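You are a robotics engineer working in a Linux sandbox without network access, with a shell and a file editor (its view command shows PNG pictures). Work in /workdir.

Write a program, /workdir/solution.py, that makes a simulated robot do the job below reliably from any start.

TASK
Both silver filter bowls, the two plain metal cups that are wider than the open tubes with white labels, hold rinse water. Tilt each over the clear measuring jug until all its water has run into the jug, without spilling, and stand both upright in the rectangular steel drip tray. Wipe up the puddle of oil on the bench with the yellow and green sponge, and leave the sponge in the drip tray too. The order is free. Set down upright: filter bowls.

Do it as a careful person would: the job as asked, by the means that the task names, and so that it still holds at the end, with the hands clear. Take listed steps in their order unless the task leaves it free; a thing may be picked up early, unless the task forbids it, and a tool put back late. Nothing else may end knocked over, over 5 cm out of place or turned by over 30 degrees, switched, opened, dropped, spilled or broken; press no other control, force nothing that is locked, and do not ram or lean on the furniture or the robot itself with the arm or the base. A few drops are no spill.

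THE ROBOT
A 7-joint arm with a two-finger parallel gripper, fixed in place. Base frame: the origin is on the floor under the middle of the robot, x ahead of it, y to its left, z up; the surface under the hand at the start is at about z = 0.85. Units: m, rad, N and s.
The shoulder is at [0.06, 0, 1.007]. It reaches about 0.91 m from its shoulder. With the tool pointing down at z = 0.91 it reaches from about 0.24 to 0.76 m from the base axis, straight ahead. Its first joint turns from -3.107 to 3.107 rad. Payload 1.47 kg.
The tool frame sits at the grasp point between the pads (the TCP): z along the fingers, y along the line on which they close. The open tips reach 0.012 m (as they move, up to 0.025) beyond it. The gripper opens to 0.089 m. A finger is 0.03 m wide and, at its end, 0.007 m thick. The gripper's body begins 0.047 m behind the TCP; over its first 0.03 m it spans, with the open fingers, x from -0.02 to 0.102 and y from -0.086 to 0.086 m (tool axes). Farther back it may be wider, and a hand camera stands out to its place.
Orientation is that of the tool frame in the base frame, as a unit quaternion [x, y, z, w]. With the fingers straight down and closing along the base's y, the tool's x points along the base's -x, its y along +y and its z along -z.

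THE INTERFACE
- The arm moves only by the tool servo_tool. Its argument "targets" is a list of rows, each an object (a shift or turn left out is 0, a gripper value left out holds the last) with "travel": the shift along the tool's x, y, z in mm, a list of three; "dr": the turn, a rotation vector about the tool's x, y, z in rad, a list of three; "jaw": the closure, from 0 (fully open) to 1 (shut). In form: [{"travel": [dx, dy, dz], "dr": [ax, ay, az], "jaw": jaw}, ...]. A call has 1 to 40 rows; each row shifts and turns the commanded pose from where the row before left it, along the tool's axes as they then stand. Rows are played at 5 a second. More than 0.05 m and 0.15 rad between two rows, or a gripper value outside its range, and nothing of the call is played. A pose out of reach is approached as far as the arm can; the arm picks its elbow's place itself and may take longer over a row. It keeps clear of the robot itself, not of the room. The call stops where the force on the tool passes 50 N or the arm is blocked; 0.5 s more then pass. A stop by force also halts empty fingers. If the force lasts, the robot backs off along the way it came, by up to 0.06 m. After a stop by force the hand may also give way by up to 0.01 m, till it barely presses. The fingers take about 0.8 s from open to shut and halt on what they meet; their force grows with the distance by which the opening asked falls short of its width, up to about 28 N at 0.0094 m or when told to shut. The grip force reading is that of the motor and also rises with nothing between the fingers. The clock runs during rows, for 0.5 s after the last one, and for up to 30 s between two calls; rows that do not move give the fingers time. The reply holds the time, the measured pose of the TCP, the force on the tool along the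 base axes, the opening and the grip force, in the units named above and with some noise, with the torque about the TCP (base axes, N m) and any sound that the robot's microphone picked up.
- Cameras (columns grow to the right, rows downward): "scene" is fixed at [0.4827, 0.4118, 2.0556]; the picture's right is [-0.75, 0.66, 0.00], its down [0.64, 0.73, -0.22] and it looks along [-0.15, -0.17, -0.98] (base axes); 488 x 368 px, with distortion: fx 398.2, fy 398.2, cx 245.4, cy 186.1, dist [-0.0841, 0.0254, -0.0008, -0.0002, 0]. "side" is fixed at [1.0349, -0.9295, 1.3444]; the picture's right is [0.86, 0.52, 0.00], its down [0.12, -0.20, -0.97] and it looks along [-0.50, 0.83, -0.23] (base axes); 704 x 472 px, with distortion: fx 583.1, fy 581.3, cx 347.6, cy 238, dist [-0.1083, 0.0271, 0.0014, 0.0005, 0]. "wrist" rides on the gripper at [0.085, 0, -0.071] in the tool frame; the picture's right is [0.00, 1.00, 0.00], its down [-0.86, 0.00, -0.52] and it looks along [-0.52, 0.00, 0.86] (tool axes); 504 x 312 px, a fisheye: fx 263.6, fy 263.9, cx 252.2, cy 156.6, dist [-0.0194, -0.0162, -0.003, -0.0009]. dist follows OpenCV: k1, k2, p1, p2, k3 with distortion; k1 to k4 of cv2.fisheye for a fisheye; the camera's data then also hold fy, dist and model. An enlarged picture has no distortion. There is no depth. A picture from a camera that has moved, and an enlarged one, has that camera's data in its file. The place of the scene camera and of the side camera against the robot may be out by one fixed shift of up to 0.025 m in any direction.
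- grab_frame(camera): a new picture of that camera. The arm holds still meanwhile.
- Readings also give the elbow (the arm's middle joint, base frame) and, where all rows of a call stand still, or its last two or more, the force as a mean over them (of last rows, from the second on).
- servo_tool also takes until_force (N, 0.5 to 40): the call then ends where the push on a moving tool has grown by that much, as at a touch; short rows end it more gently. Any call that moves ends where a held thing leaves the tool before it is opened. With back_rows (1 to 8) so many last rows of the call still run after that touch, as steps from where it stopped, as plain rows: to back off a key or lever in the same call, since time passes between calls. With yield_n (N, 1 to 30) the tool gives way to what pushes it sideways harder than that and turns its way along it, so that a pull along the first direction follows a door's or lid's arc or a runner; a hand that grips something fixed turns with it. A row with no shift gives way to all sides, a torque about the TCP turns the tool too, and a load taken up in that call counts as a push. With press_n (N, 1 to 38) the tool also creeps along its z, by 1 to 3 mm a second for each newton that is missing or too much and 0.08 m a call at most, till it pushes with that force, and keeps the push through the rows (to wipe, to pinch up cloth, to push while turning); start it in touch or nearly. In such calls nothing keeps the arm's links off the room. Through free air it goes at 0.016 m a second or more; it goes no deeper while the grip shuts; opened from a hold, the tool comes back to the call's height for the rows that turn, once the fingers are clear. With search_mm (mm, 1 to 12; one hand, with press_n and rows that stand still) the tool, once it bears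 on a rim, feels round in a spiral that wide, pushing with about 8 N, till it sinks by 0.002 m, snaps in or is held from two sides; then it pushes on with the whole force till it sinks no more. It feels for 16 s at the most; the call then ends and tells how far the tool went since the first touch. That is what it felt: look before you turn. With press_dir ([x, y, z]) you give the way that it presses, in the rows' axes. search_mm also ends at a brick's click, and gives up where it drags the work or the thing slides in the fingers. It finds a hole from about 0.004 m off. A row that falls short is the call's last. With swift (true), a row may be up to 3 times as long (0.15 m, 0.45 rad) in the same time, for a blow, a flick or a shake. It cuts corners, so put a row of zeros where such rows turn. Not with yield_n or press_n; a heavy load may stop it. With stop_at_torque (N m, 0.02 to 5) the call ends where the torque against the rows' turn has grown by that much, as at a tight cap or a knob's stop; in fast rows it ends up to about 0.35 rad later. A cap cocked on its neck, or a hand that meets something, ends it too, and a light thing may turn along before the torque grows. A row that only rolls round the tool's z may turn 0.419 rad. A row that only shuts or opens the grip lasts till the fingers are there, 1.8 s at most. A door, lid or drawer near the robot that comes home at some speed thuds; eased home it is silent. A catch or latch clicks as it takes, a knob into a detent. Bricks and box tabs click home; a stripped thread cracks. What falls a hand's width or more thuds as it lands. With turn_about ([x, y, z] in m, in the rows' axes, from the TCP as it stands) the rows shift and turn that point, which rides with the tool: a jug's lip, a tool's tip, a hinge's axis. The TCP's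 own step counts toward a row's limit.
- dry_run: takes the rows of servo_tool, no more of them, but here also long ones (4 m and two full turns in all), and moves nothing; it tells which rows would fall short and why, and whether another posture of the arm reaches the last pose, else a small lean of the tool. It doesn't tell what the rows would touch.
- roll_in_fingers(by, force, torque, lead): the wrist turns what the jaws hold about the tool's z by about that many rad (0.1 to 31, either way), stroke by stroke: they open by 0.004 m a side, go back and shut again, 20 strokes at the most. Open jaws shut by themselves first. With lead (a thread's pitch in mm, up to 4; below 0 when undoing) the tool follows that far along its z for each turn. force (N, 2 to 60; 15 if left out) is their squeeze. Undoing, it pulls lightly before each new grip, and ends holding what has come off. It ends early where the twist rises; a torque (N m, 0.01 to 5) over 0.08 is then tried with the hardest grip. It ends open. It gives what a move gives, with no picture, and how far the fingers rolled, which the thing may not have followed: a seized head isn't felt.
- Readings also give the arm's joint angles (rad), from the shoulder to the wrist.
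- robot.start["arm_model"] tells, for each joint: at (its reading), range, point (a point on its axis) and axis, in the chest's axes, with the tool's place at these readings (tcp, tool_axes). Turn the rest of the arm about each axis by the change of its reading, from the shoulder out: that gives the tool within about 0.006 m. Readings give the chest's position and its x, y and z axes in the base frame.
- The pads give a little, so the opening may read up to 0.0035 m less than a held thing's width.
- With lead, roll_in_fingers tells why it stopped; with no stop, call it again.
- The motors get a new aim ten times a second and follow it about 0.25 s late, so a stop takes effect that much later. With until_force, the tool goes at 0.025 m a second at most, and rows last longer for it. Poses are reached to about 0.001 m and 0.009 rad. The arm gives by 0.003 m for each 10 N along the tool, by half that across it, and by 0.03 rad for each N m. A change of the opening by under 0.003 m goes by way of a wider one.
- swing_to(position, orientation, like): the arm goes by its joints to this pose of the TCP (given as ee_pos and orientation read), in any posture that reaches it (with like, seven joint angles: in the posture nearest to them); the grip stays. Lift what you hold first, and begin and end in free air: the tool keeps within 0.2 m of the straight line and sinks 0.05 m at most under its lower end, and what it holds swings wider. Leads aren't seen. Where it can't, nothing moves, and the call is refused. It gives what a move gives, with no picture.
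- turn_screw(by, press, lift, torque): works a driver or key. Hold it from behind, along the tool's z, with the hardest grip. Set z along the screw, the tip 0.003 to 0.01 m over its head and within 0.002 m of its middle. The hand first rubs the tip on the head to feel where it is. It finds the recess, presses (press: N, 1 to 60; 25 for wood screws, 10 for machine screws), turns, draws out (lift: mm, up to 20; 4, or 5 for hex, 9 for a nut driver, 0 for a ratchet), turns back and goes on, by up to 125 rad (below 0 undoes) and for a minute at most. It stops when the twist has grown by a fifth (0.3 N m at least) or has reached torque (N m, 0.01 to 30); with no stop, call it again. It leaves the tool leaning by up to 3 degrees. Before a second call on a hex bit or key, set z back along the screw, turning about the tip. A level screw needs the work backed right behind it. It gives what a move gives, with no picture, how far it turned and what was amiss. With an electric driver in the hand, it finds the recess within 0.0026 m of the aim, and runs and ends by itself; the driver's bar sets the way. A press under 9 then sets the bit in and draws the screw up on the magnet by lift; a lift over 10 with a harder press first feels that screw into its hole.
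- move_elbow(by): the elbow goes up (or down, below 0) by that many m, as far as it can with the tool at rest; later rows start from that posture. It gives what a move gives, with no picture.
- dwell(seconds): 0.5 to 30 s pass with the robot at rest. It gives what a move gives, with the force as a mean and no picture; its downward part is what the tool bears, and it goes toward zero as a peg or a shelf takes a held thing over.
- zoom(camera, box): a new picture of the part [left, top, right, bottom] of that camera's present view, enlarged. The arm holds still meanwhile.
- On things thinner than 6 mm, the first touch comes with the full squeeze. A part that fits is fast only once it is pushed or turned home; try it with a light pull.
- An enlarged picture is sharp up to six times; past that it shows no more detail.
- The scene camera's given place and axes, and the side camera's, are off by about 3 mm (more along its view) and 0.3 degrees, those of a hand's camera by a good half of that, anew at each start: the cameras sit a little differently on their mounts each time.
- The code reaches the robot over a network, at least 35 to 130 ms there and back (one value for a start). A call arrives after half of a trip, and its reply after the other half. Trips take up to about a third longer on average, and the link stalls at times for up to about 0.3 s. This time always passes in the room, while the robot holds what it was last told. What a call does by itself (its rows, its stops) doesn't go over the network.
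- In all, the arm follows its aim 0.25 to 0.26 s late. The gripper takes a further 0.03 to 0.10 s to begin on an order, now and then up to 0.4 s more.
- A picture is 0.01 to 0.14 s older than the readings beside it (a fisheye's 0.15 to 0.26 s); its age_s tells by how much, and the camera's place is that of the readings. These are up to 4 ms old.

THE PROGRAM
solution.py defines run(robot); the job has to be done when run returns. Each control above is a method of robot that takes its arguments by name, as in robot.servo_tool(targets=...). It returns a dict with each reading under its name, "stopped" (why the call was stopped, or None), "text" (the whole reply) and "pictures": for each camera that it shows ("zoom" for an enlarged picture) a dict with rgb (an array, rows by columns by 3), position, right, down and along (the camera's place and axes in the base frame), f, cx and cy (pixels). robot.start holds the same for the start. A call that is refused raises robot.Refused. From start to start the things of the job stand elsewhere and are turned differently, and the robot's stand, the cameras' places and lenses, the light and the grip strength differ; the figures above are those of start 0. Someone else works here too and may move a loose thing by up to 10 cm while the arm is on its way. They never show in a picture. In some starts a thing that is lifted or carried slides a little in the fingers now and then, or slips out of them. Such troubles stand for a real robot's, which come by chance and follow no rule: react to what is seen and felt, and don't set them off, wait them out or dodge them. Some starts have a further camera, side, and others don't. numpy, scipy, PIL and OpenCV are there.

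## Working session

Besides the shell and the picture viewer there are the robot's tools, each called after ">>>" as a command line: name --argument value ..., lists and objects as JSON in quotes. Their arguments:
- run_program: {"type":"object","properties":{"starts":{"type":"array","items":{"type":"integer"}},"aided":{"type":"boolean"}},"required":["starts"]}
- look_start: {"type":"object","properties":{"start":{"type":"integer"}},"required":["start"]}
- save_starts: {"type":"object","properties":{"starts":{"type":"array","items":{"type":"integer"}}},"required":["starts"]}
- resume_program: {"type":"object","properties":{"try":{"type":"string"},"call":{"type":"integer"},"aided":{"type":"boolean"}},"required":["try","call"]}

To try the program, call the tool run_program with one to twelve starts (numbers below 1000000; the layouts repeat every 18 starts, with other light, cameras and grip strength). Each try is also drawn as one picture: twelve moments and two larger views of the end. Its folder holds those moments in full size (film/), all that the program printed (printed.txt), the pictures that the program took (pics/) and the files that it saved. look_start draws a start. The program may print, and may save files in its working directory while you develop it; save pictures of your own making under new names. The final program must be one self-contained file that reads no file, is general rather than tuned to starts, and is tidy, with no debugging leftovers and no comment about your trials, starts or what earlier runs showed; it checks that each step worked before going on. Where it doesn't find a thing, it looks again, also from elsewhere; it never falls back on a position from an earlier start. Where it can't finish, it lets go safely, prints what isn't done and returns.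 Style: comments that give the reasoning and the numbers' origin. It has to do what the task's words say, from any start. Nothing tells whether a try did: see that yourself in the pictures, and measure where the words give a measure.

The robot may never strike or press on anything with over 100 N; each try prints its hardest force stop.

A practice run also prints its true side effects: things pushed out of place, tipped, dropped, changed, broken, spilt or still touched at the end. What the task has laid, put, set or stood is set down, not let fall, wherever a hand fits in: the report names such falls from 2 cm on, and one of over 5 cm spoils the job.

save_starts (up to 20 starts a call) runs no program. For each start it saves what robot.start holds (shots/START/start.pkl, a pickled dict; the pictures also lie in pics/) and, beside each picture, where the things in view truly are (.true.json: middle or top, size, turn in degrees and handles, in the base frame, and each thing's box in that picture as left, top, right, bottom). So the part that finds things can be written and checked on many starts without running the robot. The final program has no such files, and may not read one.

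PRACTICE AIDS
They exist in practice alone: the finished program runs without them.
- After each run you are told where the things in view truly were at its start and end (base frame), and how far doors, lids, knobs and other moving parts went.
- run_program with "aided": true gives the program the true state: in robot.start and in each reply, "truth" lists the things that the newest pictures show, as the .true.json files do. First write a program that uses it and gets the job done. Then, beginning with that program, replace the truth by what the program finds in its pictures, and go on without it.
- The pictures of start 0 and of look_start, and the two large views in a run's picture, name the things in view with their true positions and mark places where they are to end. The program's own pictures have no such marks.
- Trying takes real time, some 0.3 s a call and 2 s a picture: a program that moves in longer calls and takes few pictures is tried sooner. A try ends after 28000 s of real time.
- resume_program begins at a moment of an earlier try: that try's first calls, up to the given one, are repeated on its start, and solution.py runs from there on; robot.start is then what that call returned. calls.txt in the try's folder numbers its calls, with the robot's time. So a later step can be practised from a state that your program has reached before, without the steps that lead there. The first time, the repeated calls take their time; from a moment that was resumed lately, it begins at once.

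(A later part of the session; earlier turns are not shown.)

```bash
cd /workdir && cat src/30_eyes.py src/35_colour.py
```

```text
# ---------------------------------------------------------------- pictures

class View:
    """A picture with its camera, and a mask of the pixels that show the room."""

    def __init__(self, picture):
        self.picture, self.place = picture, np.array(picture["position"])
        self.axes = np.array([picture[k] for k in ("right", "down", "along")])
        self.rgb = picture["rgb"].astype(np.float32)
        self.free = np.zeros(self.rgb.shape[:2], np.uint8)
        self.free[2:-2, 2:-2] = 1
        if picture.get("model") == "fisheye":       # its corners are black
            rows, columns = np.indices(self.free.shape)
            self.free[np.hypot(columns - picture["cx"], rows - picture["cy"]) > picture["f"]] = 0

    def pixels(self, points):
        """Where points (base frame) show in the picture; far outside it if they don't."""
        p = self.picture
        x, y, z = np.moveaxis((points - self.place) @ self.axes.T, -1, 0)
        k = p.get("dist")
        if p.get("model") == "fisheye":
            radius = np.hypot(x, y) + 1e-9
            angle = np.arctan2(radius, z)
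            scale = angle * np.polyval([*k[::-1], 1], angle ** 2) / radius
            u, v, ahead = x * scale, y * scale, angle < 1.3
        else:
            u, v = x / np.maximum(z, 1e-3), y / np.maximum(z, 1e-3)
            r2 = u * u + v * v
            ahead = (z > 1e-3) & (r2 < 3)
            if k is not None:
                scale = np.polyval([k[4], k[1], k[0], 1], r2)
                u, v = (u * scale + 2 * k[2] * u * v + k[3] * (r2 + 2 * u * u),
                        v * scale + 2 * k[3] * u * v + k[2] * (r2 + 2 * v * v))
        uv = np.stack([p["f"] * u + p["cx"], p.get("fy", p["f"]) * v + p["cy"]], -1)
        return np.where(ahead[..., None], uv, -1e4).astype(np.float32)

    def hide(self, centres, radii):
        """Masks what these spheres cover."""
        rim = np.stack([np.cos(np.arange(12) * np.pi / 6), np.sin(np.arange(12) * np.pi / 6)], 1)
        for centre, radius in zip(centres, radii):
            across = np.linalg.svd((centre - self.place)[None])[2][1:]
            uv = self.pixels(centre + radius * rim @ across)
            uv = uv[uv[:, 0] > -1e3]
            if len(uv) > 2:
                cv2.fillConvexPoly(self.free, cv2.convexHull(uv.round().astype(np.int32)), 0)

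    def bench_colour(self):
        """The logarithm of the bench's colour in this picture: that of its light grey parts."""
        colours = np.log(self.rgb[::3, ::3][self.free[::3, ::3] > 0] + 4)
        grey = colours[(np.ptp(colours, axis=1) < 0.25) & (colours.max(1) < np.log(245))]
        grey = grey if len(grey) > 100 else colours
        return np.median(grey[grey.mean(1) >= np.percentile(grey.mean(1), 60)], axis=0)

    def plane(self, grid, z):
        """The picture as it falls on the level plane z, and where that is seen."""
        uv = self.pixels(np.dstack([grid.xy, np.full(grid.xy.shape[:2], z)]))
        # Smoothed first where a cell spans several pixels, lest fine lines break up.
        span = grid.cell * self.picture["f"] / max(self.place[2] - z, 0.05)
        rgb = cv2.GaussianBlur(self.rgb, (0, 0), 0.4 * span) if span > 1.5 else self.rgb
        image = cv2.remap(rgb, uv, None, cv2.INTER_LINEAR, borderMode=cv2.BORDER_REPLICATE)
        seen = cv2.remap(self.free, uv, None, cv2.INTER_NEAREST) > 0
        # Slanting rays smear a plane's picture too much: none under 30 degrees is used.
        steep = np.linalg.norm(grid.xy - self.place[:2], axis=-1) < 1.73 * (self.place[2] - z)
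        return image, seen & steep


class Grid:
    """Square cells over a part of the bench; rows run along y and columns along x."""

    def __init__(self, centre, half, cell):
        steps = np.arange(-round(half / cell), round(half / cell) + 1) * cell
        self.centre, self.cell = np.array(centre), cell
        self.xy = np.dstack(np.meshgrid(centre[0] + steps, centre[1] + steps))

    def near(self, xy, distance):
        return np.linalg.norm(self.xy - xy, axis=-1) < distance


# ---------------------------------------------------------------- finding things by outline

def circle(radius, height):
    """An outline: its height, its points, and the angles of their normals."""
    angles = np.linspace(0, 2 * np.pi, 48, endpoint=False)
    return height, radius * heading(angles), angles


def rectangle(half, height):
    """The straight parts of a rectangle with rounded corners."""
    points, normals = [], []
    for k in range(4):
        out, along = (half if k % 2 == 0 else half[::-1])
        for s in np.arange(0.006, along - 0.02, 0.012):
            points += [from_local([out, side * s], 0, k * np.pi / 2) for side in (-1, 1)]
            normals += [k * np.pi / 2] * 2
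    return height, np.array(points), np.array(normals)


def handle():
    """About the jug's axis: the grain of the handle's top bar, its outer bend, its lower end,
    and the spout's two sides across from it."""
    bar = np.array(list(product((0.066, 0.07, 0.074), np.linspace(-0.008, 0.008, 5))))
    across = np.array([-0.004, 0, 0.004])
    sides = np.linspace(-0.024, 0.024, 12)
    return [(0.13, bar, np.full(len(bar), np.pi / 2)),
            (0.122, np.c_[[0.101] * 3, across], np.zeros(3)),
            (0.04, np.c_[[0.088] * 3, across], np.zeros(3)),
            (0.142, np.c_[0.62 * np.abs(sides) - 0.069, sides], -rad(32) * np.sign(sides))]


# Where the things show edges: read off the hand's pictures, laid on planes and averaged.
OUTLINES = {"bowl": [circle(0.036, 0.12), circle(0.031, 0.12), circle(0.034, 0.003)],
            "jug": [circle(0.058, 0.142), circle(0.042, 0.003), circle(0.049, 0.003)],
            "tray": [rectangle((0.1385, 0.098), 0.046), rectangle((0.1335, 0.094), 0.003)],
            "housing": [circle(0.047, 0.29), circle(0.054, 0.29)],
            "dish": [circle(0.072, 0.033), circle(0.064, 0.003)],
            "tube": [circle(0.026, 0.11)]}


def edges(image, seen):
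    """Edges as vectors of twice their angle, so that light to dark counts as dark to light.
    Each is measured against its surroundings: the clear jug's faint ones then count as much as
    those of steel, while grain points every way and cancels."""
    grey = np.log(image.mean(-1) + 10)
    grey = cv2.GaussianBlur(grey, (0, 0), 0.7) - cv2.GaussianBlur(grey, (0, 0), 2)  # no shadows
    slope = cv2.Sobel(grey, cv2.CV_32F, 1, 0) + 1j * cv2.Sobel(grey, cv2.CV_32F, 0, 1)
    grain = max(2 * np.percentile(np.abs(slope[seen]), 30), 0.02)
    return seen * slope ** 2 / (cv2.GaussianBlur(np.abs(slope) ** 2, (0, 0), 1.5) + grain ** 2)


class Matcher:
    """Lays views on level planes. An outline is sharp only on the plane of its own height,
    where all the views agree on it."""

    def __init__(self, views, grid):
        self.views, self.grid, self.planes = views, grid, {}

    def plane(self, height):
        """The sum of the views' edges on that plane, and how many views see each cell."""
        if height not in self.planes:
            field = np.zeros(self.grid.xy.shape[:2], np.complex64)
            count = np.zeros(field.shape, np.float32)
            for view in self.views:
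                image, seen = view.plane(self.grid, BENCH + height)
                if seen.sum() > 100:
                    field += edges(image, seen)
                    count += seen
            self.planes[height] = field, count
        return self.planes[height]

    def votes(self, outlines, yaw):
        """How well the edges follow the outlines, for a thing at each cell: about 0.7 for a
        true match and 0 by chance."""
        total = weight = 0
        along = partial(cv2.filter2D, ddepth=-1, borderType=cv2.BORDER_CONSTANT)
        for height, points, normals in outlines:
            field, count = self.plane(height)
            offsets = np.rint(from_local(points, 0, yaw) / self.grid.cell).astype(int)
            half = np.abs(offsets).max()
            kernel = np.zeros((2 * half + 1,) * 2, np.complex64)
            kernel[half + offsets[:, 1], half + offsets[:, 0]] = np.exp(2j * (normals + yaw))
            kernel /= len(points) * len(outlines)
            total += along(field.real, kernel=kernel.real) + along(field.imag, kernel=kernel.imag)
            weight += along(count, kernel=np.abs(kernel))
        # A short arc that agrees by chance must not count as much as a whole outline.
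        return total / (weight + 0.06 * len(self.views))

    def best(self, kind, allowed, yaws=(0.0,), outlines=None):
        """The best match among the allowed cells."""
        best = Thing(kind, self.grid.centre, score=-np.inf)
        for yaw in yaws:
            votes = np.where(allowed, self.votes(outlines or OUTLINES[kind], yaw), -1)
            cell = np.unravel_index(votes.argmax(), votes.shape)
            if votes[cell] > best.score:
                best = Thing(kind, self.grid.xy[cell], yaw if len(yaws) > 1 else None, votes[cell])
        return best


def locate(views, thing, within):
    """The best match for the thing within that distance of its supposed place."""
    size = np.linalg.norm(TRAY_HALF) if thing.kind == "tray" else ROUND[thing.kind][0]
    grid = Grid(thing.xy, size + within + 0.01, 0.002)
    yaws = thing.yaw + rad(np.arange(-4, 5)) if thing.kind == "tray" else (0.0,)
    found = Matcher(views, grid).best(thing.kind, grid.near(thing.xy, within), yaws)
    return found if thing.kind == "tray" else replace(found, yaw=thing.yaw)


def find_handle(views, jug):
    """The heading of the jug's handle."""
    grid = Grid(jug.xy, 0.12, 0.002)
    yaws = rad(np.arange(0, 360, 3))
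    return Matcher(views, grid).best("jug", grid.near(jug.xy, 0.003), yaws, handle()).yaw


def find_outlined(views):
    """The tray and the round things. The most distinct kinds are sought first, and each thing
    claims its place; so a bowl isn't taken for a tube, nor a tube's rim for a bowl's step."""
    coarse, fine = (Matcher(views, Grid(*WORK_AREA, cell)) for cell in (0.004, 0.002))
    tray = coarse.best("tray", polar(coarse.grid.xy)[0] < 0.95, rad(np.arange(0, 180, 4)))
    tray = locate(views, tray, 0.012)
    things = [tray] if tray.score > 0.5 else []
    grid, free = fine.grid, polar(fine.grid.xy)[0] > 0.15
    # How many there are, and a score between those of true and of chance matches.
    for kind, count, least in (("housing", 1, 0.5), ("dish", 1, 0.45), ("bowl", 2, 0.45),
                               ("jug", 1, 0.33), ("tube", 3, 0.45)):
        for _ in range(count):
            thing = fine.best(kind, free)
            if thing.score > least:
                things.append(thing)
                free &= ~grid.near(thing.xy, ROUND[kind][0] + 0.025)
    return things


# ---------------------------------------------------------------- a bowl from close by

# Radius and depth of the rings seen from above: the rim's edges, the collar's step, the bottom.
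BOWL_RINGS = np.array([(0.036, 0), (0.034, 0), (0.0344, 0.0107), (0.0321, 0.0122), (0.0322, 0.115)])


def fit_bowl(view, rim, up, side, spans):
    """Seeks a bowl near the one with this rim's middle and axis (up), from coarse to fine.
    spans: the ranges of its shift ahead, to the side and up, and of its lean ahead.
    Returns the rim's middle, the lean and a score."""
    frame = np.array([np.cross(up, side), side, up])
    around = heading(np.linspace(0, 2 * np.pi, 40, endpoint=False))
    ahead, aside = np.moveaxis(BOWL_RINGS[:, :1, None] * around, -1, 0)
    depth = BOWL_RINGS[:, 1:]
    steps = np.array([0.003, 0.003, 0.003, rad(5)]) * (np.ptp(spans, axis=1) > 0)
    axes = [np.arange(low, high + 1e-6, step or 1) for (low, high), step in zip(spans, steps)]
    for shrink in (4, 2, 1):
        small = cv2.resize(view.rgb, None, fx=1 / shrink, fy=1 / shrink, interpolation=cv2.INTER_AREA)
        field = edges(small, np.ones(small.shape[:2], bool))
        tries = np.array(list(product(*axes)))
        x, y, z, lean = tries.T[..., None, None]
        local = np.stack([x + ahead * np.cos(lean) - depth * np.sin(lean), y + aside,
                          z - ahead * np.sin(lean) - depth * np.cos(lean)], -1)
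        uv = (view.pixels(rim + local @ frame) + 0.5) / shrink - 0.5
        along = (np.roll(uv, 1, 2) - np.roll(uv, -1, 2)) @ [1, 1j]
        found = ndimage.map_coordinates(field, [uv[..., 1], uv[..., 0]], order=1)
        scores = -(found * np.exp(-2j * np.angle(along))).real.mean((1, 2))
        best, steps = tries[scores.argmax()], steps / 2.2
        axes = [np.unique(value + step * np.arange(-3, 4)) for value, step in zip(best, steps)]
    return rim + best[:3] @ frame, best[3], scores.max()
# ---------------------------------------------------------------- finding things by colour

def tints(views, grid, z):
    """How much yellower, redder and lighter than the bench each cell of the plane z is, as
    logarithms of ratios. The median over the views drops glints and things in the way."""
    layers = []
    for view in views:
        image, seen = view.plane(grid, z)
        layers.append(np.where(seen[..., None], np.log(image + 4) - view.bench_colour(), np.inf))
    layers = np.sort(layers, axis=0)
    count = np.isfinite(layers[..., 0]).sum(0)
    middle = np.take_along_axis(layers, (np.maximum(count - 1, 0) // 2)[None, ..., None], 0)[0]
    red, green, blue = np.moveaxis(np.where(count[..., None] > 0, middle, 0), -1, 0)
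    return (red + green) / 2 - blue, red - green, (red + green) / 2, count > 0


def blobs(mask):
    labels, count = ndimage.label(mask)
    return [labels == k for k in range(1, count + 1)]


def find_sponge(views, grid):
    """The sponge by its green top, which has about 1.7 times as much green as red."""
    yellower, redder, _, _ = tints(views, grid, BENCH + SPONGE_H - 0.002)
    green = ndimage.binary_opening((redder < -0.22) & (yellower > -0.1), iterations=2)
    best = None
    for blob in blobs(green):
        centre, sides, angle = cv2.minAreaRect(grid.xy[blob].astype(np.float32))
        yaw = rad(angle) + (np.pi / 2 if sides[1] > sides[0] else 0)
        score = 1 - np.abs(np.sort(sides)[::-1] / (2 * SPONGE_HALF) - 1).max()
        if score > 0.6 and (best is None or score > best.score):
            best = Thing("sponge", np.array(centre), wrap(yaw, np.pi), score)
    return best


def find_oil(views, grid):
    """Places with oil. It is about 0.35 yellower than the bench and no redder; the floor and
    the sponge's side are redder, and neither lies amid bare bench."""
    yellower, redder, lighter, seen = tints(views, grid, BENCH)
    yellower, redder = (cv2.blur(t.astype(np.float32), (3, 3)) for t in (yellower, redder))
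    oily = (yellower > 0.1) & (yellower < 0.7) & (np.abs(redder) < 0.06) & (lighter > -0.45)
    bare = (np.abs(yellower) < 0.1) & (np.abs(redder) < 0.05) & (lighter > -0.45)
    oil = np.zeros_like(oily)
    for blob in blobs(ndimage.binary_opening(oily)):
        around = ndimage.binary_dilation(blob, iterations=round(0.012 / grid.cell))
        around &= ~ndimage.binary_dilation(blob, iterations=round(0.004 / grid.cell)) & seen
        if blob.sum() * grid.cell ** 2 > 3e-5 and around.any() and bare[around].mean() > 0.7:
            oil |= blob
    return grid.xy[oil]
```

```bash
cd /workdir && cat src/40_hand.py
```

```text
# ---------------------------------------------------------------- the real hand

class Hand:
    """Turns poses into rows for servo_tool, and keeps the latest readings."""

    def __init__(self, robot):
        self.robot, self.arm = robot, Arm(robot.start)
        self.reading = robot.start
        self.pose = np.r_[0, 0, 0, polar(self.reading["ee_pos"])[1], 0, 0]
        self.adopt_measured()

    @property
    def opening(self):
        return self.reading["opening"]

    @property
    def joints(self):
        return np.array(self.reading["joint angles"])

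    def measured(self):
        return (np.array(self.reading["ee_pos"]),
                Rotation.from_quat(self.reading["orientation"]).as_matrix())

    def adopt_measured(self):
        """Takes the measured pose for the commanded one, as after a stop."""
        place, self.axes = self.measured()
        x, y, z = self.axes.T
        yaw, dip = self.pose[3:5]
        if abs(y[2]) < 0.5:     # rolled farther, the two can't be told apart
            # Counted from the bearing, the yaw stays within half a turn, as the last joint does.
            yaw += wrap(np.arctan2(y[0], -y[1]) - yaw)
            dip = np.arctan2(-z[2], x[2])
        self.pose = np.r_[place, yaw, dip, np.arctan2(-y[2], y[:2] @ heading(yaw - np.pi / 2))]

    def move(self, poses, step=0.03, turn=0.13, jaw=None, **options):
        """Goes through the poses with at most step (m) and turn (rad) a row. Returns why it
        stopped early, or None."""
        rows = []
        for goal in poses:
            change = goal - self.pose
            count = max(np.linalg.norm(change[:3]) / step, np.linalg.norm(change[3:]) / turn, 1)
            for pose in np.linspace(self.pose, goal, int(np.ceil(count - 1e-6)) + 1)[1:]:
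                axes = tool_axes(pose)
                rows.append({"travel": (1000 * self.axes.T @ (pose - self.pose)[:3]).tolist(),
                             "dr": Rotation.from_matrix(self.axes.T @ axes).as_rotvec().tolist()})
                self.pose, self.axes = pose, axes
        if jaw is not None:
            rows[0]["jaw"] = jaw
        stopped = None
        while rows and not stopped:
            self.reading = self.robot.servo_tool(targets=rows[:40], **options)
            stopped, rows = self.reading["stopped"], rows[40:]
        # Rows build on the commanded pose, which the arm reaches to about a millimetre.
        place, axes = self.measured()
        miss = np.linalg.norm(place - self.pose[:3])
        twist = Rotation.from_matrix(axes.T @ self.axes).magnitude()
        if stopped or "press_n" in options or miss > 0.003 or twist > 0.02:
            self.adopt_measured()
        if not stopped and "press_n" not in options and (miss > 0.015 or twist > 0.1):
            stopped = f"the arm fell short by {miss:.3f} m and {twist:.2f} rad"
        return stopped

    def go(self, poses, **options):
        """A move that is expected to run to its end."""
        stopped = self.move(poses, **options)
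        if stopped:
            raise Trouble(f"a move was stopped: {stopped}")

    def set_opening(self, width):
        self.reading = self.robot.servo_tool(targets=[{"jaw": 1 - width / FULL_OPENING}])
        return self.opening

    def load(self, seconds):
        """The weight on the tool, as a mean over that time at rest."""
        self.reading = self.robot.dwell(seconds=seconds)
        return -self.reading["mean force"][2]

    def settle(self):
        """Waits till the hand is at rest: its camera's pictures are 0.25 s old."""
        for _ in range(8):
            before = self.measured()[0]
            self.load(0.5)
            if np.linalg.norm(self.measured()[0] - before) < 0.0012:
                return

    def swing(self, pose, like):
        """Goes to the pose by the joints, in that posture; stays if that is refused."""
        quaternion = Rotation.from_matrix(tool_axes(pose)).as_quat()
        try:
            self.reading = self.robot.swing_to(position=pose[:3].tolist(), like=like.tolist(),
                                               orientation=quaternion.tolist())
        except self.robot.Refused:
            return
        self.pose = pose
        self.adopt_measured()

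    def swing_square(self, pose):
        """Swings to a pose in free air, into a square posture whatever the present one is."""
        _, bearing = polar(pose)
        seed = np.array([[bearing, -0.3, 0, 1.7, 0, 1.3, bearing - pose[3]]])
        self.swing(pose, self.arm.step(seed, pose[None], 20, square=True)[0])

    def square_up(self):
        """Least-norm moves let the elbow drift aside, which uses up the joints' range. This
        brings it back, the tool staying in place: in swings of 0.3 rad it strays by a degree."""
        if abs(self.joints[2]) < 0.3:
            return
        pose, square = self.pose, self.arm.squared(self.joints, self.pose)
        count = int(np.ceil(np.abs(square - self.joints).max() / 0.3))
        between = np.linspace(self.joints, square, count + 1)[1:]
        for like in self.arm.step(between, np.tile(pose, (count, 1)), 8):
            self.swing(pose, like)

    def travel(self, pose, **speed):
        """Goes round the base to this pose, and keeps the posture square."""
        poses = arc(self.pose, pose)
        while poses:
            self.square_up()
            # As far in one call as the elbow will stay near its place.
            q, count = self.joints[None], 0
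            while count < len(poses) and (not count or abs(q[0, 2]) < 0.3):
                q, count = self.arm.step(q, poses[count][None], 6), count + 1
            self.go(poses[:count], **speed)
            poses = poses[count:]
        self.square_up()
```

```bash
cd /workdir && cat src/50_job.py
```

```text
# ---------------------------------------------------------------- how things are held

CRUISE = 1.125      # TCP height at which a held bowl's foot passes 4 cm over the jug
WRIST = 0.247       # how far the wrist's axes lie behind the TCP, from arm_model

# The bowl is tilted sideways, so that it lies on a finger: tilted forward, it would be held by
# the pads' friction alone, and swivel. For each tilt (degrees): how far the lip is beyond the
# jug's axis and how high over its rim. The bowl and the lower knuckle stay 12 mm off the rim.
POUR = np.array([[0, -0.05, 0.16], [30, -0.03, 0.125], [44, 0.0, 0.083], [60, 0.0, 0.064],
                 [75, -0.008, 0.062], [90, -0.012, 0.062], [110, -0.012, 0.062]])
BOWL_WEIGHT = 2.35      # of an empty one, as the force sensor gives it

SPONGE_GRIP = 0.046     # squeezed to this from 0.06, the foam is held with about 7 N
SPONGE_FREE = 0.074     # the opening that leaves it 7 mm on each side
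SPONGE_TIP = 0.0235     # how far the tips reach beyond the TCP while they hold it


@dataclass
class BowlHold:
    """How a bowl sits in the hand: its rim's middle in the tool frame, and the tool's dip at
    which it is upright."""
    rim: np.ndarray
    dip: float
    empty: bool = False

    @classmethod
    def planned(cls, dip):
        """From the side, the bowl's axis 10 mm ahead of the TCP and its rim 36 mm higher. So
        the pads lie below the collar, the rim stays 6 mm off the palm, the hand passes over
        the tray's wall, and the camera looks into the bowl."""
        return cls(0.036 * np.array([np.cos(dip), 0, -np.sin(dip)]) + [0, 0, 0.01], dip)

    @property
    def up(self):
        return np.array([np.cos(self.dip), 0, -np.sin(self.dip)])

    def spheres(self):
        depths = np.array([[0.025], [0.06], [0.09]])
        return np.c_[self.rim - depths * self.up, [BOWL_R] * 3]

    def standing(self, xy, floor, yaw):
        """The pose in which the bowl stands upright there."""
        return pose_with(self.rim, np.r_[xy, floor + BOWL_H], yaw, self.dip)

    def pouring(self, jug, yaw, side, degrees):
        """The pose at this tilt toward the hand's right (side 1) or left (-1)."""
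        beyond, above = (np.interp(degrees, POUR[:, 0], POUR[:, k]) for k in (1, 2))
        place = np.r_[jug.xy + beyond * heading(yaw - side * np.pi / 2), BENCH + JUG_H + above]
        lip = self.rim + [0, side * BOWL_R, 0]
        return pose_with(lip, place, yaw, self.dip, side * rad(degrees))


@dataclass
class SpongeHold:
    """The sponge held across its width, green side up; dip is the tool's when it lies flat."""
    dip: float

    def lying(self, xy, floor, yaw):
        """The pose in which it lies there, the pads' lowest corner 10 mm over the floor."""
        lean = abs(np.cos(self.dip))
        place = np.r_[xy, floor + 0.01 + 0.015 * lean]
        return pose_with([0, 0, SPONGE_TIP - 0.004 * lean], place, yaw, self.dip)

    def spheres(self):
        pose = self.lying([0, 0], 0, 0)
        centres = np.array([(x, y, 0.016) for x in (-0.032, 0, 0.032) for y in (-0.016, 0.016)])
        return np.c_[(centres - pose[:3]) @ tool_axes(pose), [0.017] * 6]


def gate(pose):
    """The pose at cruising height from which this one is approached. With any dip, the arm
    reaches that height where the wrist is within 0.5 m of the first axis."""
    radius, bearing = polar(pose)
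    wrist_radius, _ = polar(pose[:3] - WRIST * tool_axes(pose)[:, 2])
    radius -= max(radius - 0.56, wrist_radius - 0.5, 0)
    return np.r_[SHOULDER[:2] + radius * heading(bearing), CRUISE, pose[3:]]


def headings_at(xy, most=165):
    """Yaws to either side of the place's bearing, from which the last joint's range counts."""
    return polar(xy)[1] + rad(np.arange(-most, most + 1, 15))


def in_tray(thing, tray):
    return box_gap(thing.xy, tray.xy, tray.yaw, TRAY_HALF) < -0.015


def tray_spots(tray, margin):
    """Places in the tray that are at least margin from its outside."""
    local = [(u, v) for u in np.linspace(-1, 1, 7) for v in np.linspace(-1, 1, 4)]
    return from_local((TRAY_HALF - margin) * local, tray.xy, tray.yaw)


def strokes(oil, yaw, sideways, overrun):
    """Where the sponge's middle goes to cover the oil, back and forth in lanes."""
    way = yaw + sideways * np.pi / 2
    local = to_local(oil, 0, way)
    low, high = local.min(0), local.max(0)
    middle, half = (low + high) / 2, (high - low) / 2
    length = max(half[0] + overrun, 0.03)
    # Counting on the sponge's sole but for 15 mm at either edge.
    spread = max(half[1] - (SPONGE_HALF[0 if sideways else 1] - 0.015), 0.004)
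    lanes = spread * np.array([0, -1, 1, 0])
    corners = [(length * end * (-1) ** k, lane) for k, lane in enumerate(lanes) for end in (-1, 1)]
    return from_local(middle + corners, 0, way)


# ---------------------------------------------------------------- the job

class NoWay(Trouble):
    """None of the motions that were tried on the model is clear."""


class Job:
    def __init__(self, robot):
        self.robot, self.hand = robot, Hand(robot)
        self.things, self.oil = [], np.zeros((0, 2))
        self.hold = None
        self.wipes = 0

    def all(self, kind):
        return [t for t in self.things if t.kind == kind]

    def one(self, kind):
        if not self.all(kind):
            raise Trouble(f"the {kind} isn't found")
        return self.all(kind)[0]

    def without(self, thing):
        return [t for t in self.things if t is not thing]

    # ------------------------------------------------------------ choosing and making moves

    def spheres(self, opening):
        held = self.hold.spheres() if self.hold else np.zeros((0, 4))
        return np.r_[hand_spheres(opening), held]

    def rate(self, options, things=None, opening=None, travel=True):
        """The cost of each option: a list of poses, the first reached round the base."""
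        here = self.hand.pose
        paths = [[here] + (arc(here, poses[0]) + poses[1:] if travel else poses)
                 for poses in options]
        return self.hand.arm.rate(self.hand.joints, paths, ARC_LEGS if travel else 0,
                                  self.spheres(opening or self.hand.opening),
                                  solids(self.things if things is None else things))

    def choose(self, costs, purpose):
        if not np.isfinite(np.min(costs)):
            raise NoWay(f"there is no clear way to {purpose}")
        return int(np.argmin(costs))

    def travel(self, pose):
        # 0.1 m/s with a load: a sudden stop then raises a bowl's water by some 6 mm only.
        speed = dict(step=0.02, turn=0.1) if self.hold else dict(step=0.04, turn=0.14)
        self.hand.travel(pose, **speed)

    def withdraw(self):
        """Up to cruising height by the clearest way; failing one, straight up."""
        here = self.hand.pose
        if here[2] > CRUISE - 0.005:
            return
        options = []
        for back in (0, 0.02, 0.05):
            for up in (0.16, 0.1, 0.05):
                high = shifted(here, up=min(up, CRUISE - here[2]), back=back)
                options.append([shifted(here, up=0.4 * back, back=back), high, gate(high)])
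        self.hand.go(options[self.rate(options, travel=False).argmin()], step=0.02)

    def touch_down(self, lowest, force):
        """Lowers what is held till it is felt to bear."""
        stopped = self.hand.move([lowest], step=0.003, until_force=force)
        if not stopped or "as much as was asked" not in stopped:
            raise Trouble(f"no touch was felt on the way down: {stopped}")

    # ------------------------------------------------------------ the bowls

    def take_bowl(self, bowl):
        self.look_at(bowl)

        def way(hold, yaw):
            # The fingers come down 2 cm short of the grasp, where the bowl is narrower.
            grasp = hold.standing(bowl.xy, BENCH, yaw)
            near = shifted(grasp, back=0.02)
            return [gate(near), shifted(near, up=0.1), near, grasp, shifted(grasp, up=0.16),
                    gate(grasp)]

        # The flatter grip later reaches farther; the steeper one passes over the neighbours.
        choices = [(BowlHold.planned(rad(dip)), yaw) for dip in (30, 45)
                   for yaw in headings_at(bowl.xy)]
        costs = self.rate([way(*c) for c in choices], self.without(bowl), FULL_OPENING)
        costs += [4 * hold.dip for hold, _ in choices]
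        hold, yaw = choices[self.choose(costs, "take a bowl")]
        self.hand.set_opening(FULL_OPENING)
        self.travel(way(hold, yaw)[0])
        for stage in (1, 2, 3):
            self.recheck(bowl)
            self.hand.go([way(hold, yaw)[stage]], step=0.015)
        self.recheck(bowl, within=0.006)
        if not 0.064 < self.hand.set_opening(0) < 0.078:
            raise Trouble(f"the fingers closed to {self.hand.opening} m, not on a bowl")
        self.hold, self.things = hold, self.without(bowl)
        self.hand.go(way(hold, yaw)[4:], step=0.015)
        self.check_bowl()

    def pour(self):
        jug, tilts = self.one("jug"), POUR[:, 0]
        self.look_at(jug)
        choices = list(product(headings_at(jug.xy), (1, -1)))
        options = [[self.hold.pouring(jug, *c, tilt) for tilt in tilts] for c in choices]
        best = self.choose(self.rate([poses + poses[-2::-1] for poses in options]), "pour")
        self.travel(options[best][0])
        self.check_bowl()
        before = self.hand.load(3)

        def tilt(*degrees, **speed):
            self.hand.go([self.hold.pouring(jug, *choices[best], d) for d in degrees], **speed)

        # One sweep of 25 degrees a second: a slow trickle clings to the bowl's wall and drips
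        # off its foot, outside the jug.
        tilt(30, 37, 44, step=0.015, turn=0.07)
        self.recheck(jug)
        tilt(*np.linspace(49, tilts[-1], 13), step=0.045)
        self.hand.load(3)
        after = self.hand.load(3)
        print(f"poured about {100 * (before - after):.0f} ml; the bowl weighs {after:.2f} N")
        self.check_bowl()
        self.hold.empty = True
        tilt(*np.linspace(tilts[-1], 0, 17)[1:], step=0.045)

    def room_left(self, spots, tray):
        """For each spot of the held bowl, the least spacing in the tray once all is in it.
        What comes later gets the spots nearer to the robot, so as not to be reached over."""
        radius = polar(spots)[0]
        apart = np.linalg.norm(spots[:, None] - spots, axis=-1)
        room = np.full(len(spots), 0.16)
        for t in self.all("bowl") + self.all("sponge"):
            if t.kind == "bowl" and in_tray(t, tray):
                room = np.minimum(room, np.linalg.norm(spots - t.xy, axis=1))
            elif in_tray(t, tray):
                room *= box_gap(spots, t.xy, t.yaw, SPONGE_HALF) > BOWL_R + 0.008
            elif t.kind == "sponge":
                room = np.minimum(room, apart[radius.argmin()] - 0.02)
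        if any(not in_tray(t, tray) for t in self.all("bowl")):
            nearer = radius[None] < radius[:, None] + 0.02
            room = np.minimum(room, (np.minimum(apart, room) * nearer).max(1))
        return room

    def stand_bowl(self):
        tray = self.one("tray")
        self.look_at(tray)
        self.check_bowl()
        spots = tray_spots(tray, BOWL_R + 0.017)
        options, ends, extra = [], [], []
        for xy, room in zip(spots, self.room_left(spots, tray)):
            for yaw in headings_at(xy, 90):
                down = self.hold.standing(xy, TRAY_FLOOR, yaw)
                for lift in (0.15, 0.065):
                    options.append([gate(down), shifted(down, up=lift), down])
                    ends.append(xy)
                    extra.append(-100 * room - 3 * lift)
        best = self.choose(self.rate(options, opening=FULL_OPENING) + extra, "stand the bowl")
        entry, high, down = options[best]
        self.travel(entry)
        self.hand.go([high], step=0.02)
        self.check_bowl()
        self.hand.go([shifted(down, up=0.012)], step=0.015)
        self.touch_down(shifted(down, up=-0.008), 3)
        self.hand.set_opening(FULL_OPENING)
        self.hold, bowl = None, Thing("bowl", ends[best])
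        self.things.append(bowl)
        self.recheck(bowl)

    # ------------------------------------------------------------ the sponge

    def take_sponge(self):
        sponge = self.one("sponge")
        self.look_at(sponge)
        _, bearing = polar(sponge.xy)

        def way(hold, turn, aside, lift):
            yaw = bearing + wrap(sponge.yaw + turn - bearing)
            grasp = hold.lying(from_local([0, aside], sponge.xy, yaw), BENCH, yaw)
            high = shifted(grasp, up=0.16)
            high[:2] += (0.16 - lift) * (gate(grasp)[:2] - grasp[:2]) / 0.25
            return [gate(grasp), high, shifted(grasp, up=min(lift, 0.06)), grasp]

        # Leaning by 20 degrees, the hand later reaches some 8 cm farther into the tray. Set
        # aside, one finger keeps close to the sponge, where a neighbour leaves little room.
        choices = list(product([SpongeHold(rad(dip)) for dip in (70, 55, 85)],
                               rad([0, -12, 12, 180, 168, 192]), (0, -0.006, 0.006),
                               (0.16, 0.1, 0.04)))
        costs = self.rate([way(*c) for c in choices], self.without(sponge), SPONGE_FREE)
        costs += [6 * abs(hold.dip - rad(68)) + 6 * abs(wrap(turn, np.pi)) + 200 * abs(aside)
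                  - 2 * lift for hold, turn, aside, lift in choices]
        choice = choices[self.choose(costs, "take the sponge")]
        self.hand.set_opening(SPONGE_FREE)
        self.travel(way(*choice)[0])
        self.hand.go([way(*choice)[1]])
        for stage in (2, 3):
            self.recheck(sponge)
            self.hand.go([way(*choice)[stage]], step=0.012)
        self.hand.set_opening(SPONGE_GRIP)
        self.hold, self.things = choice[0], self.without(sponge)
        self.hand.go(way(*choice)[2::-1], step=0.02)
        self.check_sponge()

    def wipe(self):
        options, extra = [], []
        for yaw in headings_at(self.oil.mean(0)):
            for sideways in (1, 0):
                for overrun in (0.025, 0.005, -0.012):
                    poses = [self.hold.lying(xy, BENCH, yaw)
                             for xy in strokes(self.oil, yaw, sideways, overrun)]
                    options.append([gate(poses[0]), shifted(poses[0], up=0.15)] + poses
                                   + [shifted(poses[-1], up=0.15), gate(poses[-1])])
                    extra.append(-25 * overrun - 0.5 * sideways)
        poses = options[self.choose(self.rate(options) + extra, "wipe")]
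        self.travel(poses[0])
        self.hand.go([poses[1], shifted(poses[2], up=0.015)], step=0.02)
        self.check_sponge()
        self.touch_down(shifted(poses[2], up=-0.007), 3)
        down = (self.hand.axes.T @ -UP).tolist()
        for pose in poses[3:-2]:
            self.hand.go([np.r_[pose[:2], self.hand.pose[2], pose[3:]]], step=0.008, press_n=4,
                         press_dir=down)
        self.hand.go(poses[-2:], step=0.02)
        self.wipes += 1
        self.check_sponge()
        self.look_for_oil()

    def lay_sponge(self):
        tray = self.one("tray")
        self.look_at(tray)
        bowl_spots = tray_spots(tray, BOWL_R + 0.017)
        apart = np.linalg.norm(bowl_spots[:, None] - bowl_spots, axis=-1)
        waiting = sum(not in_tray(t, tray) for t in self.all("bowl"))
        options, ends, extra = [], [], []
        for xy in tray_spots(tray, 0.062):
            _, bearing = polar(xy)
            for turn in rad(np.arange(0, 360, 30)):
                yaw = bearing + wrap(tray.yaw + turn - bearing)
                down = self.hold.lying(xy, TRAY_FLOOR, yaw)
                # The bowls that are still to come need room beside it, well apart.
                free = box_gap(bowl_spots, xy, yaw, SPONGE_HALF) > BOWL_R + 0.012
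                room = min((apart * free * free[:, None]).max(), 0.15) if waiting else 0
                for lift in (0.16, 0.06):
                    options.append([gate(down), shifted(down, up=lift), down])
                    ends.append(Thing("sponge", xy, yaw))
                    extra.append(-100 * room - 3 * lift)
        best = self.choose(self.rate(options, opening=SPONGE_FREE) + extra, "lay the sponge down")
        entry, high, down = options[best]
        self.travel(entry)
        self.hand.go([high, shifted(down, up=0.015)], step=0.02)
        self.touch_down(shifted(down, up=-0.007), 2)
        self.hand.set_opening(SPONGE_FREE)
        self.hold = None
        self.hand.go([shifted(down, up=0.05), high, entry], step=0.02)
        self.things.append(ends[best])

    # ------------------------------------------------------------ looking

    def view(self):
        """A picture from the hand's camera, the fingers and what they hold masked."""
        self.hand.settle()
        view = View(self.robot.grab_frame(camera="wrist")["pictures"]["wrist"])
        spheres = np.delete(self.spheres(self.hand.opening), np.s_[18:31], 0)
        place, axes = self.hand.measured()
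        view.hide(place + spheres[:, :3] @ axes.T, 1.4 * spheres[:, 3])
        return view

    def looking_dip(self, dip):
        """The nearest dip at which a held bowl leans by 25 degrees at most, half of what its
        water allows."""
        if isinstance(self.hold, BowlHold):
            return np.clip(dip, self.hold.dip, self.hold.dip + rad(25))
        return dip

    def sweep(self):
        """Views of all that the arm can reach, each place from several sides. They are taken
        at the height at which the hand starts, 0.1 m over the tallest thing."""
        # Radius, bearing and dip; farther out on the right, lest the elbow meet the mast.
        stations = [(0.4, 80, 64), (0.4, 55, 64), (0.42, 30, 64), (0.47, 5, 64), (0.52, -20, 64),
                    (0.58, -20, 42), (0.54, 5, 40), (0.52, 30, 40), (0.5, 55, 40), (0.5, 80, 40)]
        if polar(self.hand.pose)[1] < rad(30):
            stations = stations[4::-1] + stations[:4:-1]
        views = []
        self.hand.move([shifted(self.hand.pose, up=max(1.22 - self.hand.pose[2], 0))], step=0.02)
        for radius, bearing, dip in stations:
            place = SHOULDER[:2] + radius * heading(rad(bearing))
            pose = np.r_[place, 1.24, rad(bearing), self.looking_dip(rad(dip)), 0]
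            if not views and not self.hold:
                self.hand.swing_square(pose)
            self.travel(pose)
            views.append(self.view())
        return views

    def look_from_above(self, xy):
        """A view with this place in the upper part of the picture, clear of what is held."""
        radius, bearing = polar(xy)
        options, extra = [], []
        for turn, back, height in product(rad([0, -30, 30, -60, 60]), (0.17, 0.1, 0.03, -0.04),
                                          (1.16, 1.24)):
            place = xy - back * heading(bearing + turn)
            dip = np.arctan2(height - BENCH, back + 0.05) + rad(5)
            options.append([np.r_[place, height, bearing + turn, self.looking_dip(dip), 0]])
            extra.append(abs(turn) + 5 * abs(back - 0.15) + 5 * height
                         + 20 * max(0.42 - polar(place)[0], 0))
        self.travel(options[self.choose(self.rate(options) + extra, "look")][0])
        return self.view()

    def look_at(self, thing):
        self.look_from_above(thing.xy)
        self.recheck(thing)

    # ------------------------------------------------------------ the order of the steps

    def next_steps(self):
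        """What could be done now, the best first."""
        if isinstance(self.hold, BowlHold):
            return [self.stand_bowl if self.hold.empty else self.pour]
        oil_left = len(self.oil) and self.wipes < 4
        if self.hold:
            return [self.wipe if oil_left else self.lay_sponge]
        tray, sponge = self.one("tray"), self.one("sponge")
        bowls = [t for t in self.all("bowl") if not in_tray(t, tray)]
        # The sponge is laid down most easily in the empty tray, so it goes first but for a bowl
        # that stands within a hand's breadth of it or of the oil.
        work = np.r_[self.oil, [sponge.xy]]
        steps = [(np.linalg.norm(work - t.xy, axis=1).min(), partial(self.take_bowl, t))
                 for t in bowls]
        if oil_left or not in_tray(sponge, tray):
            steps.append((0.13, self.take_sponge))
        return [step for _, step in sorted(steps, key=lambda pair: pair[0])]

    def do_next(self):
        """Does the first step that has a clear way; returns False if nothing is left to do."""
        steps = self.next_steps()
        for step in steps:
            try:
                step()
            except NoWay:
                if step is steps[-1]:
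                    raise
            else:
                self.withdraw()
                return True
        return False
```

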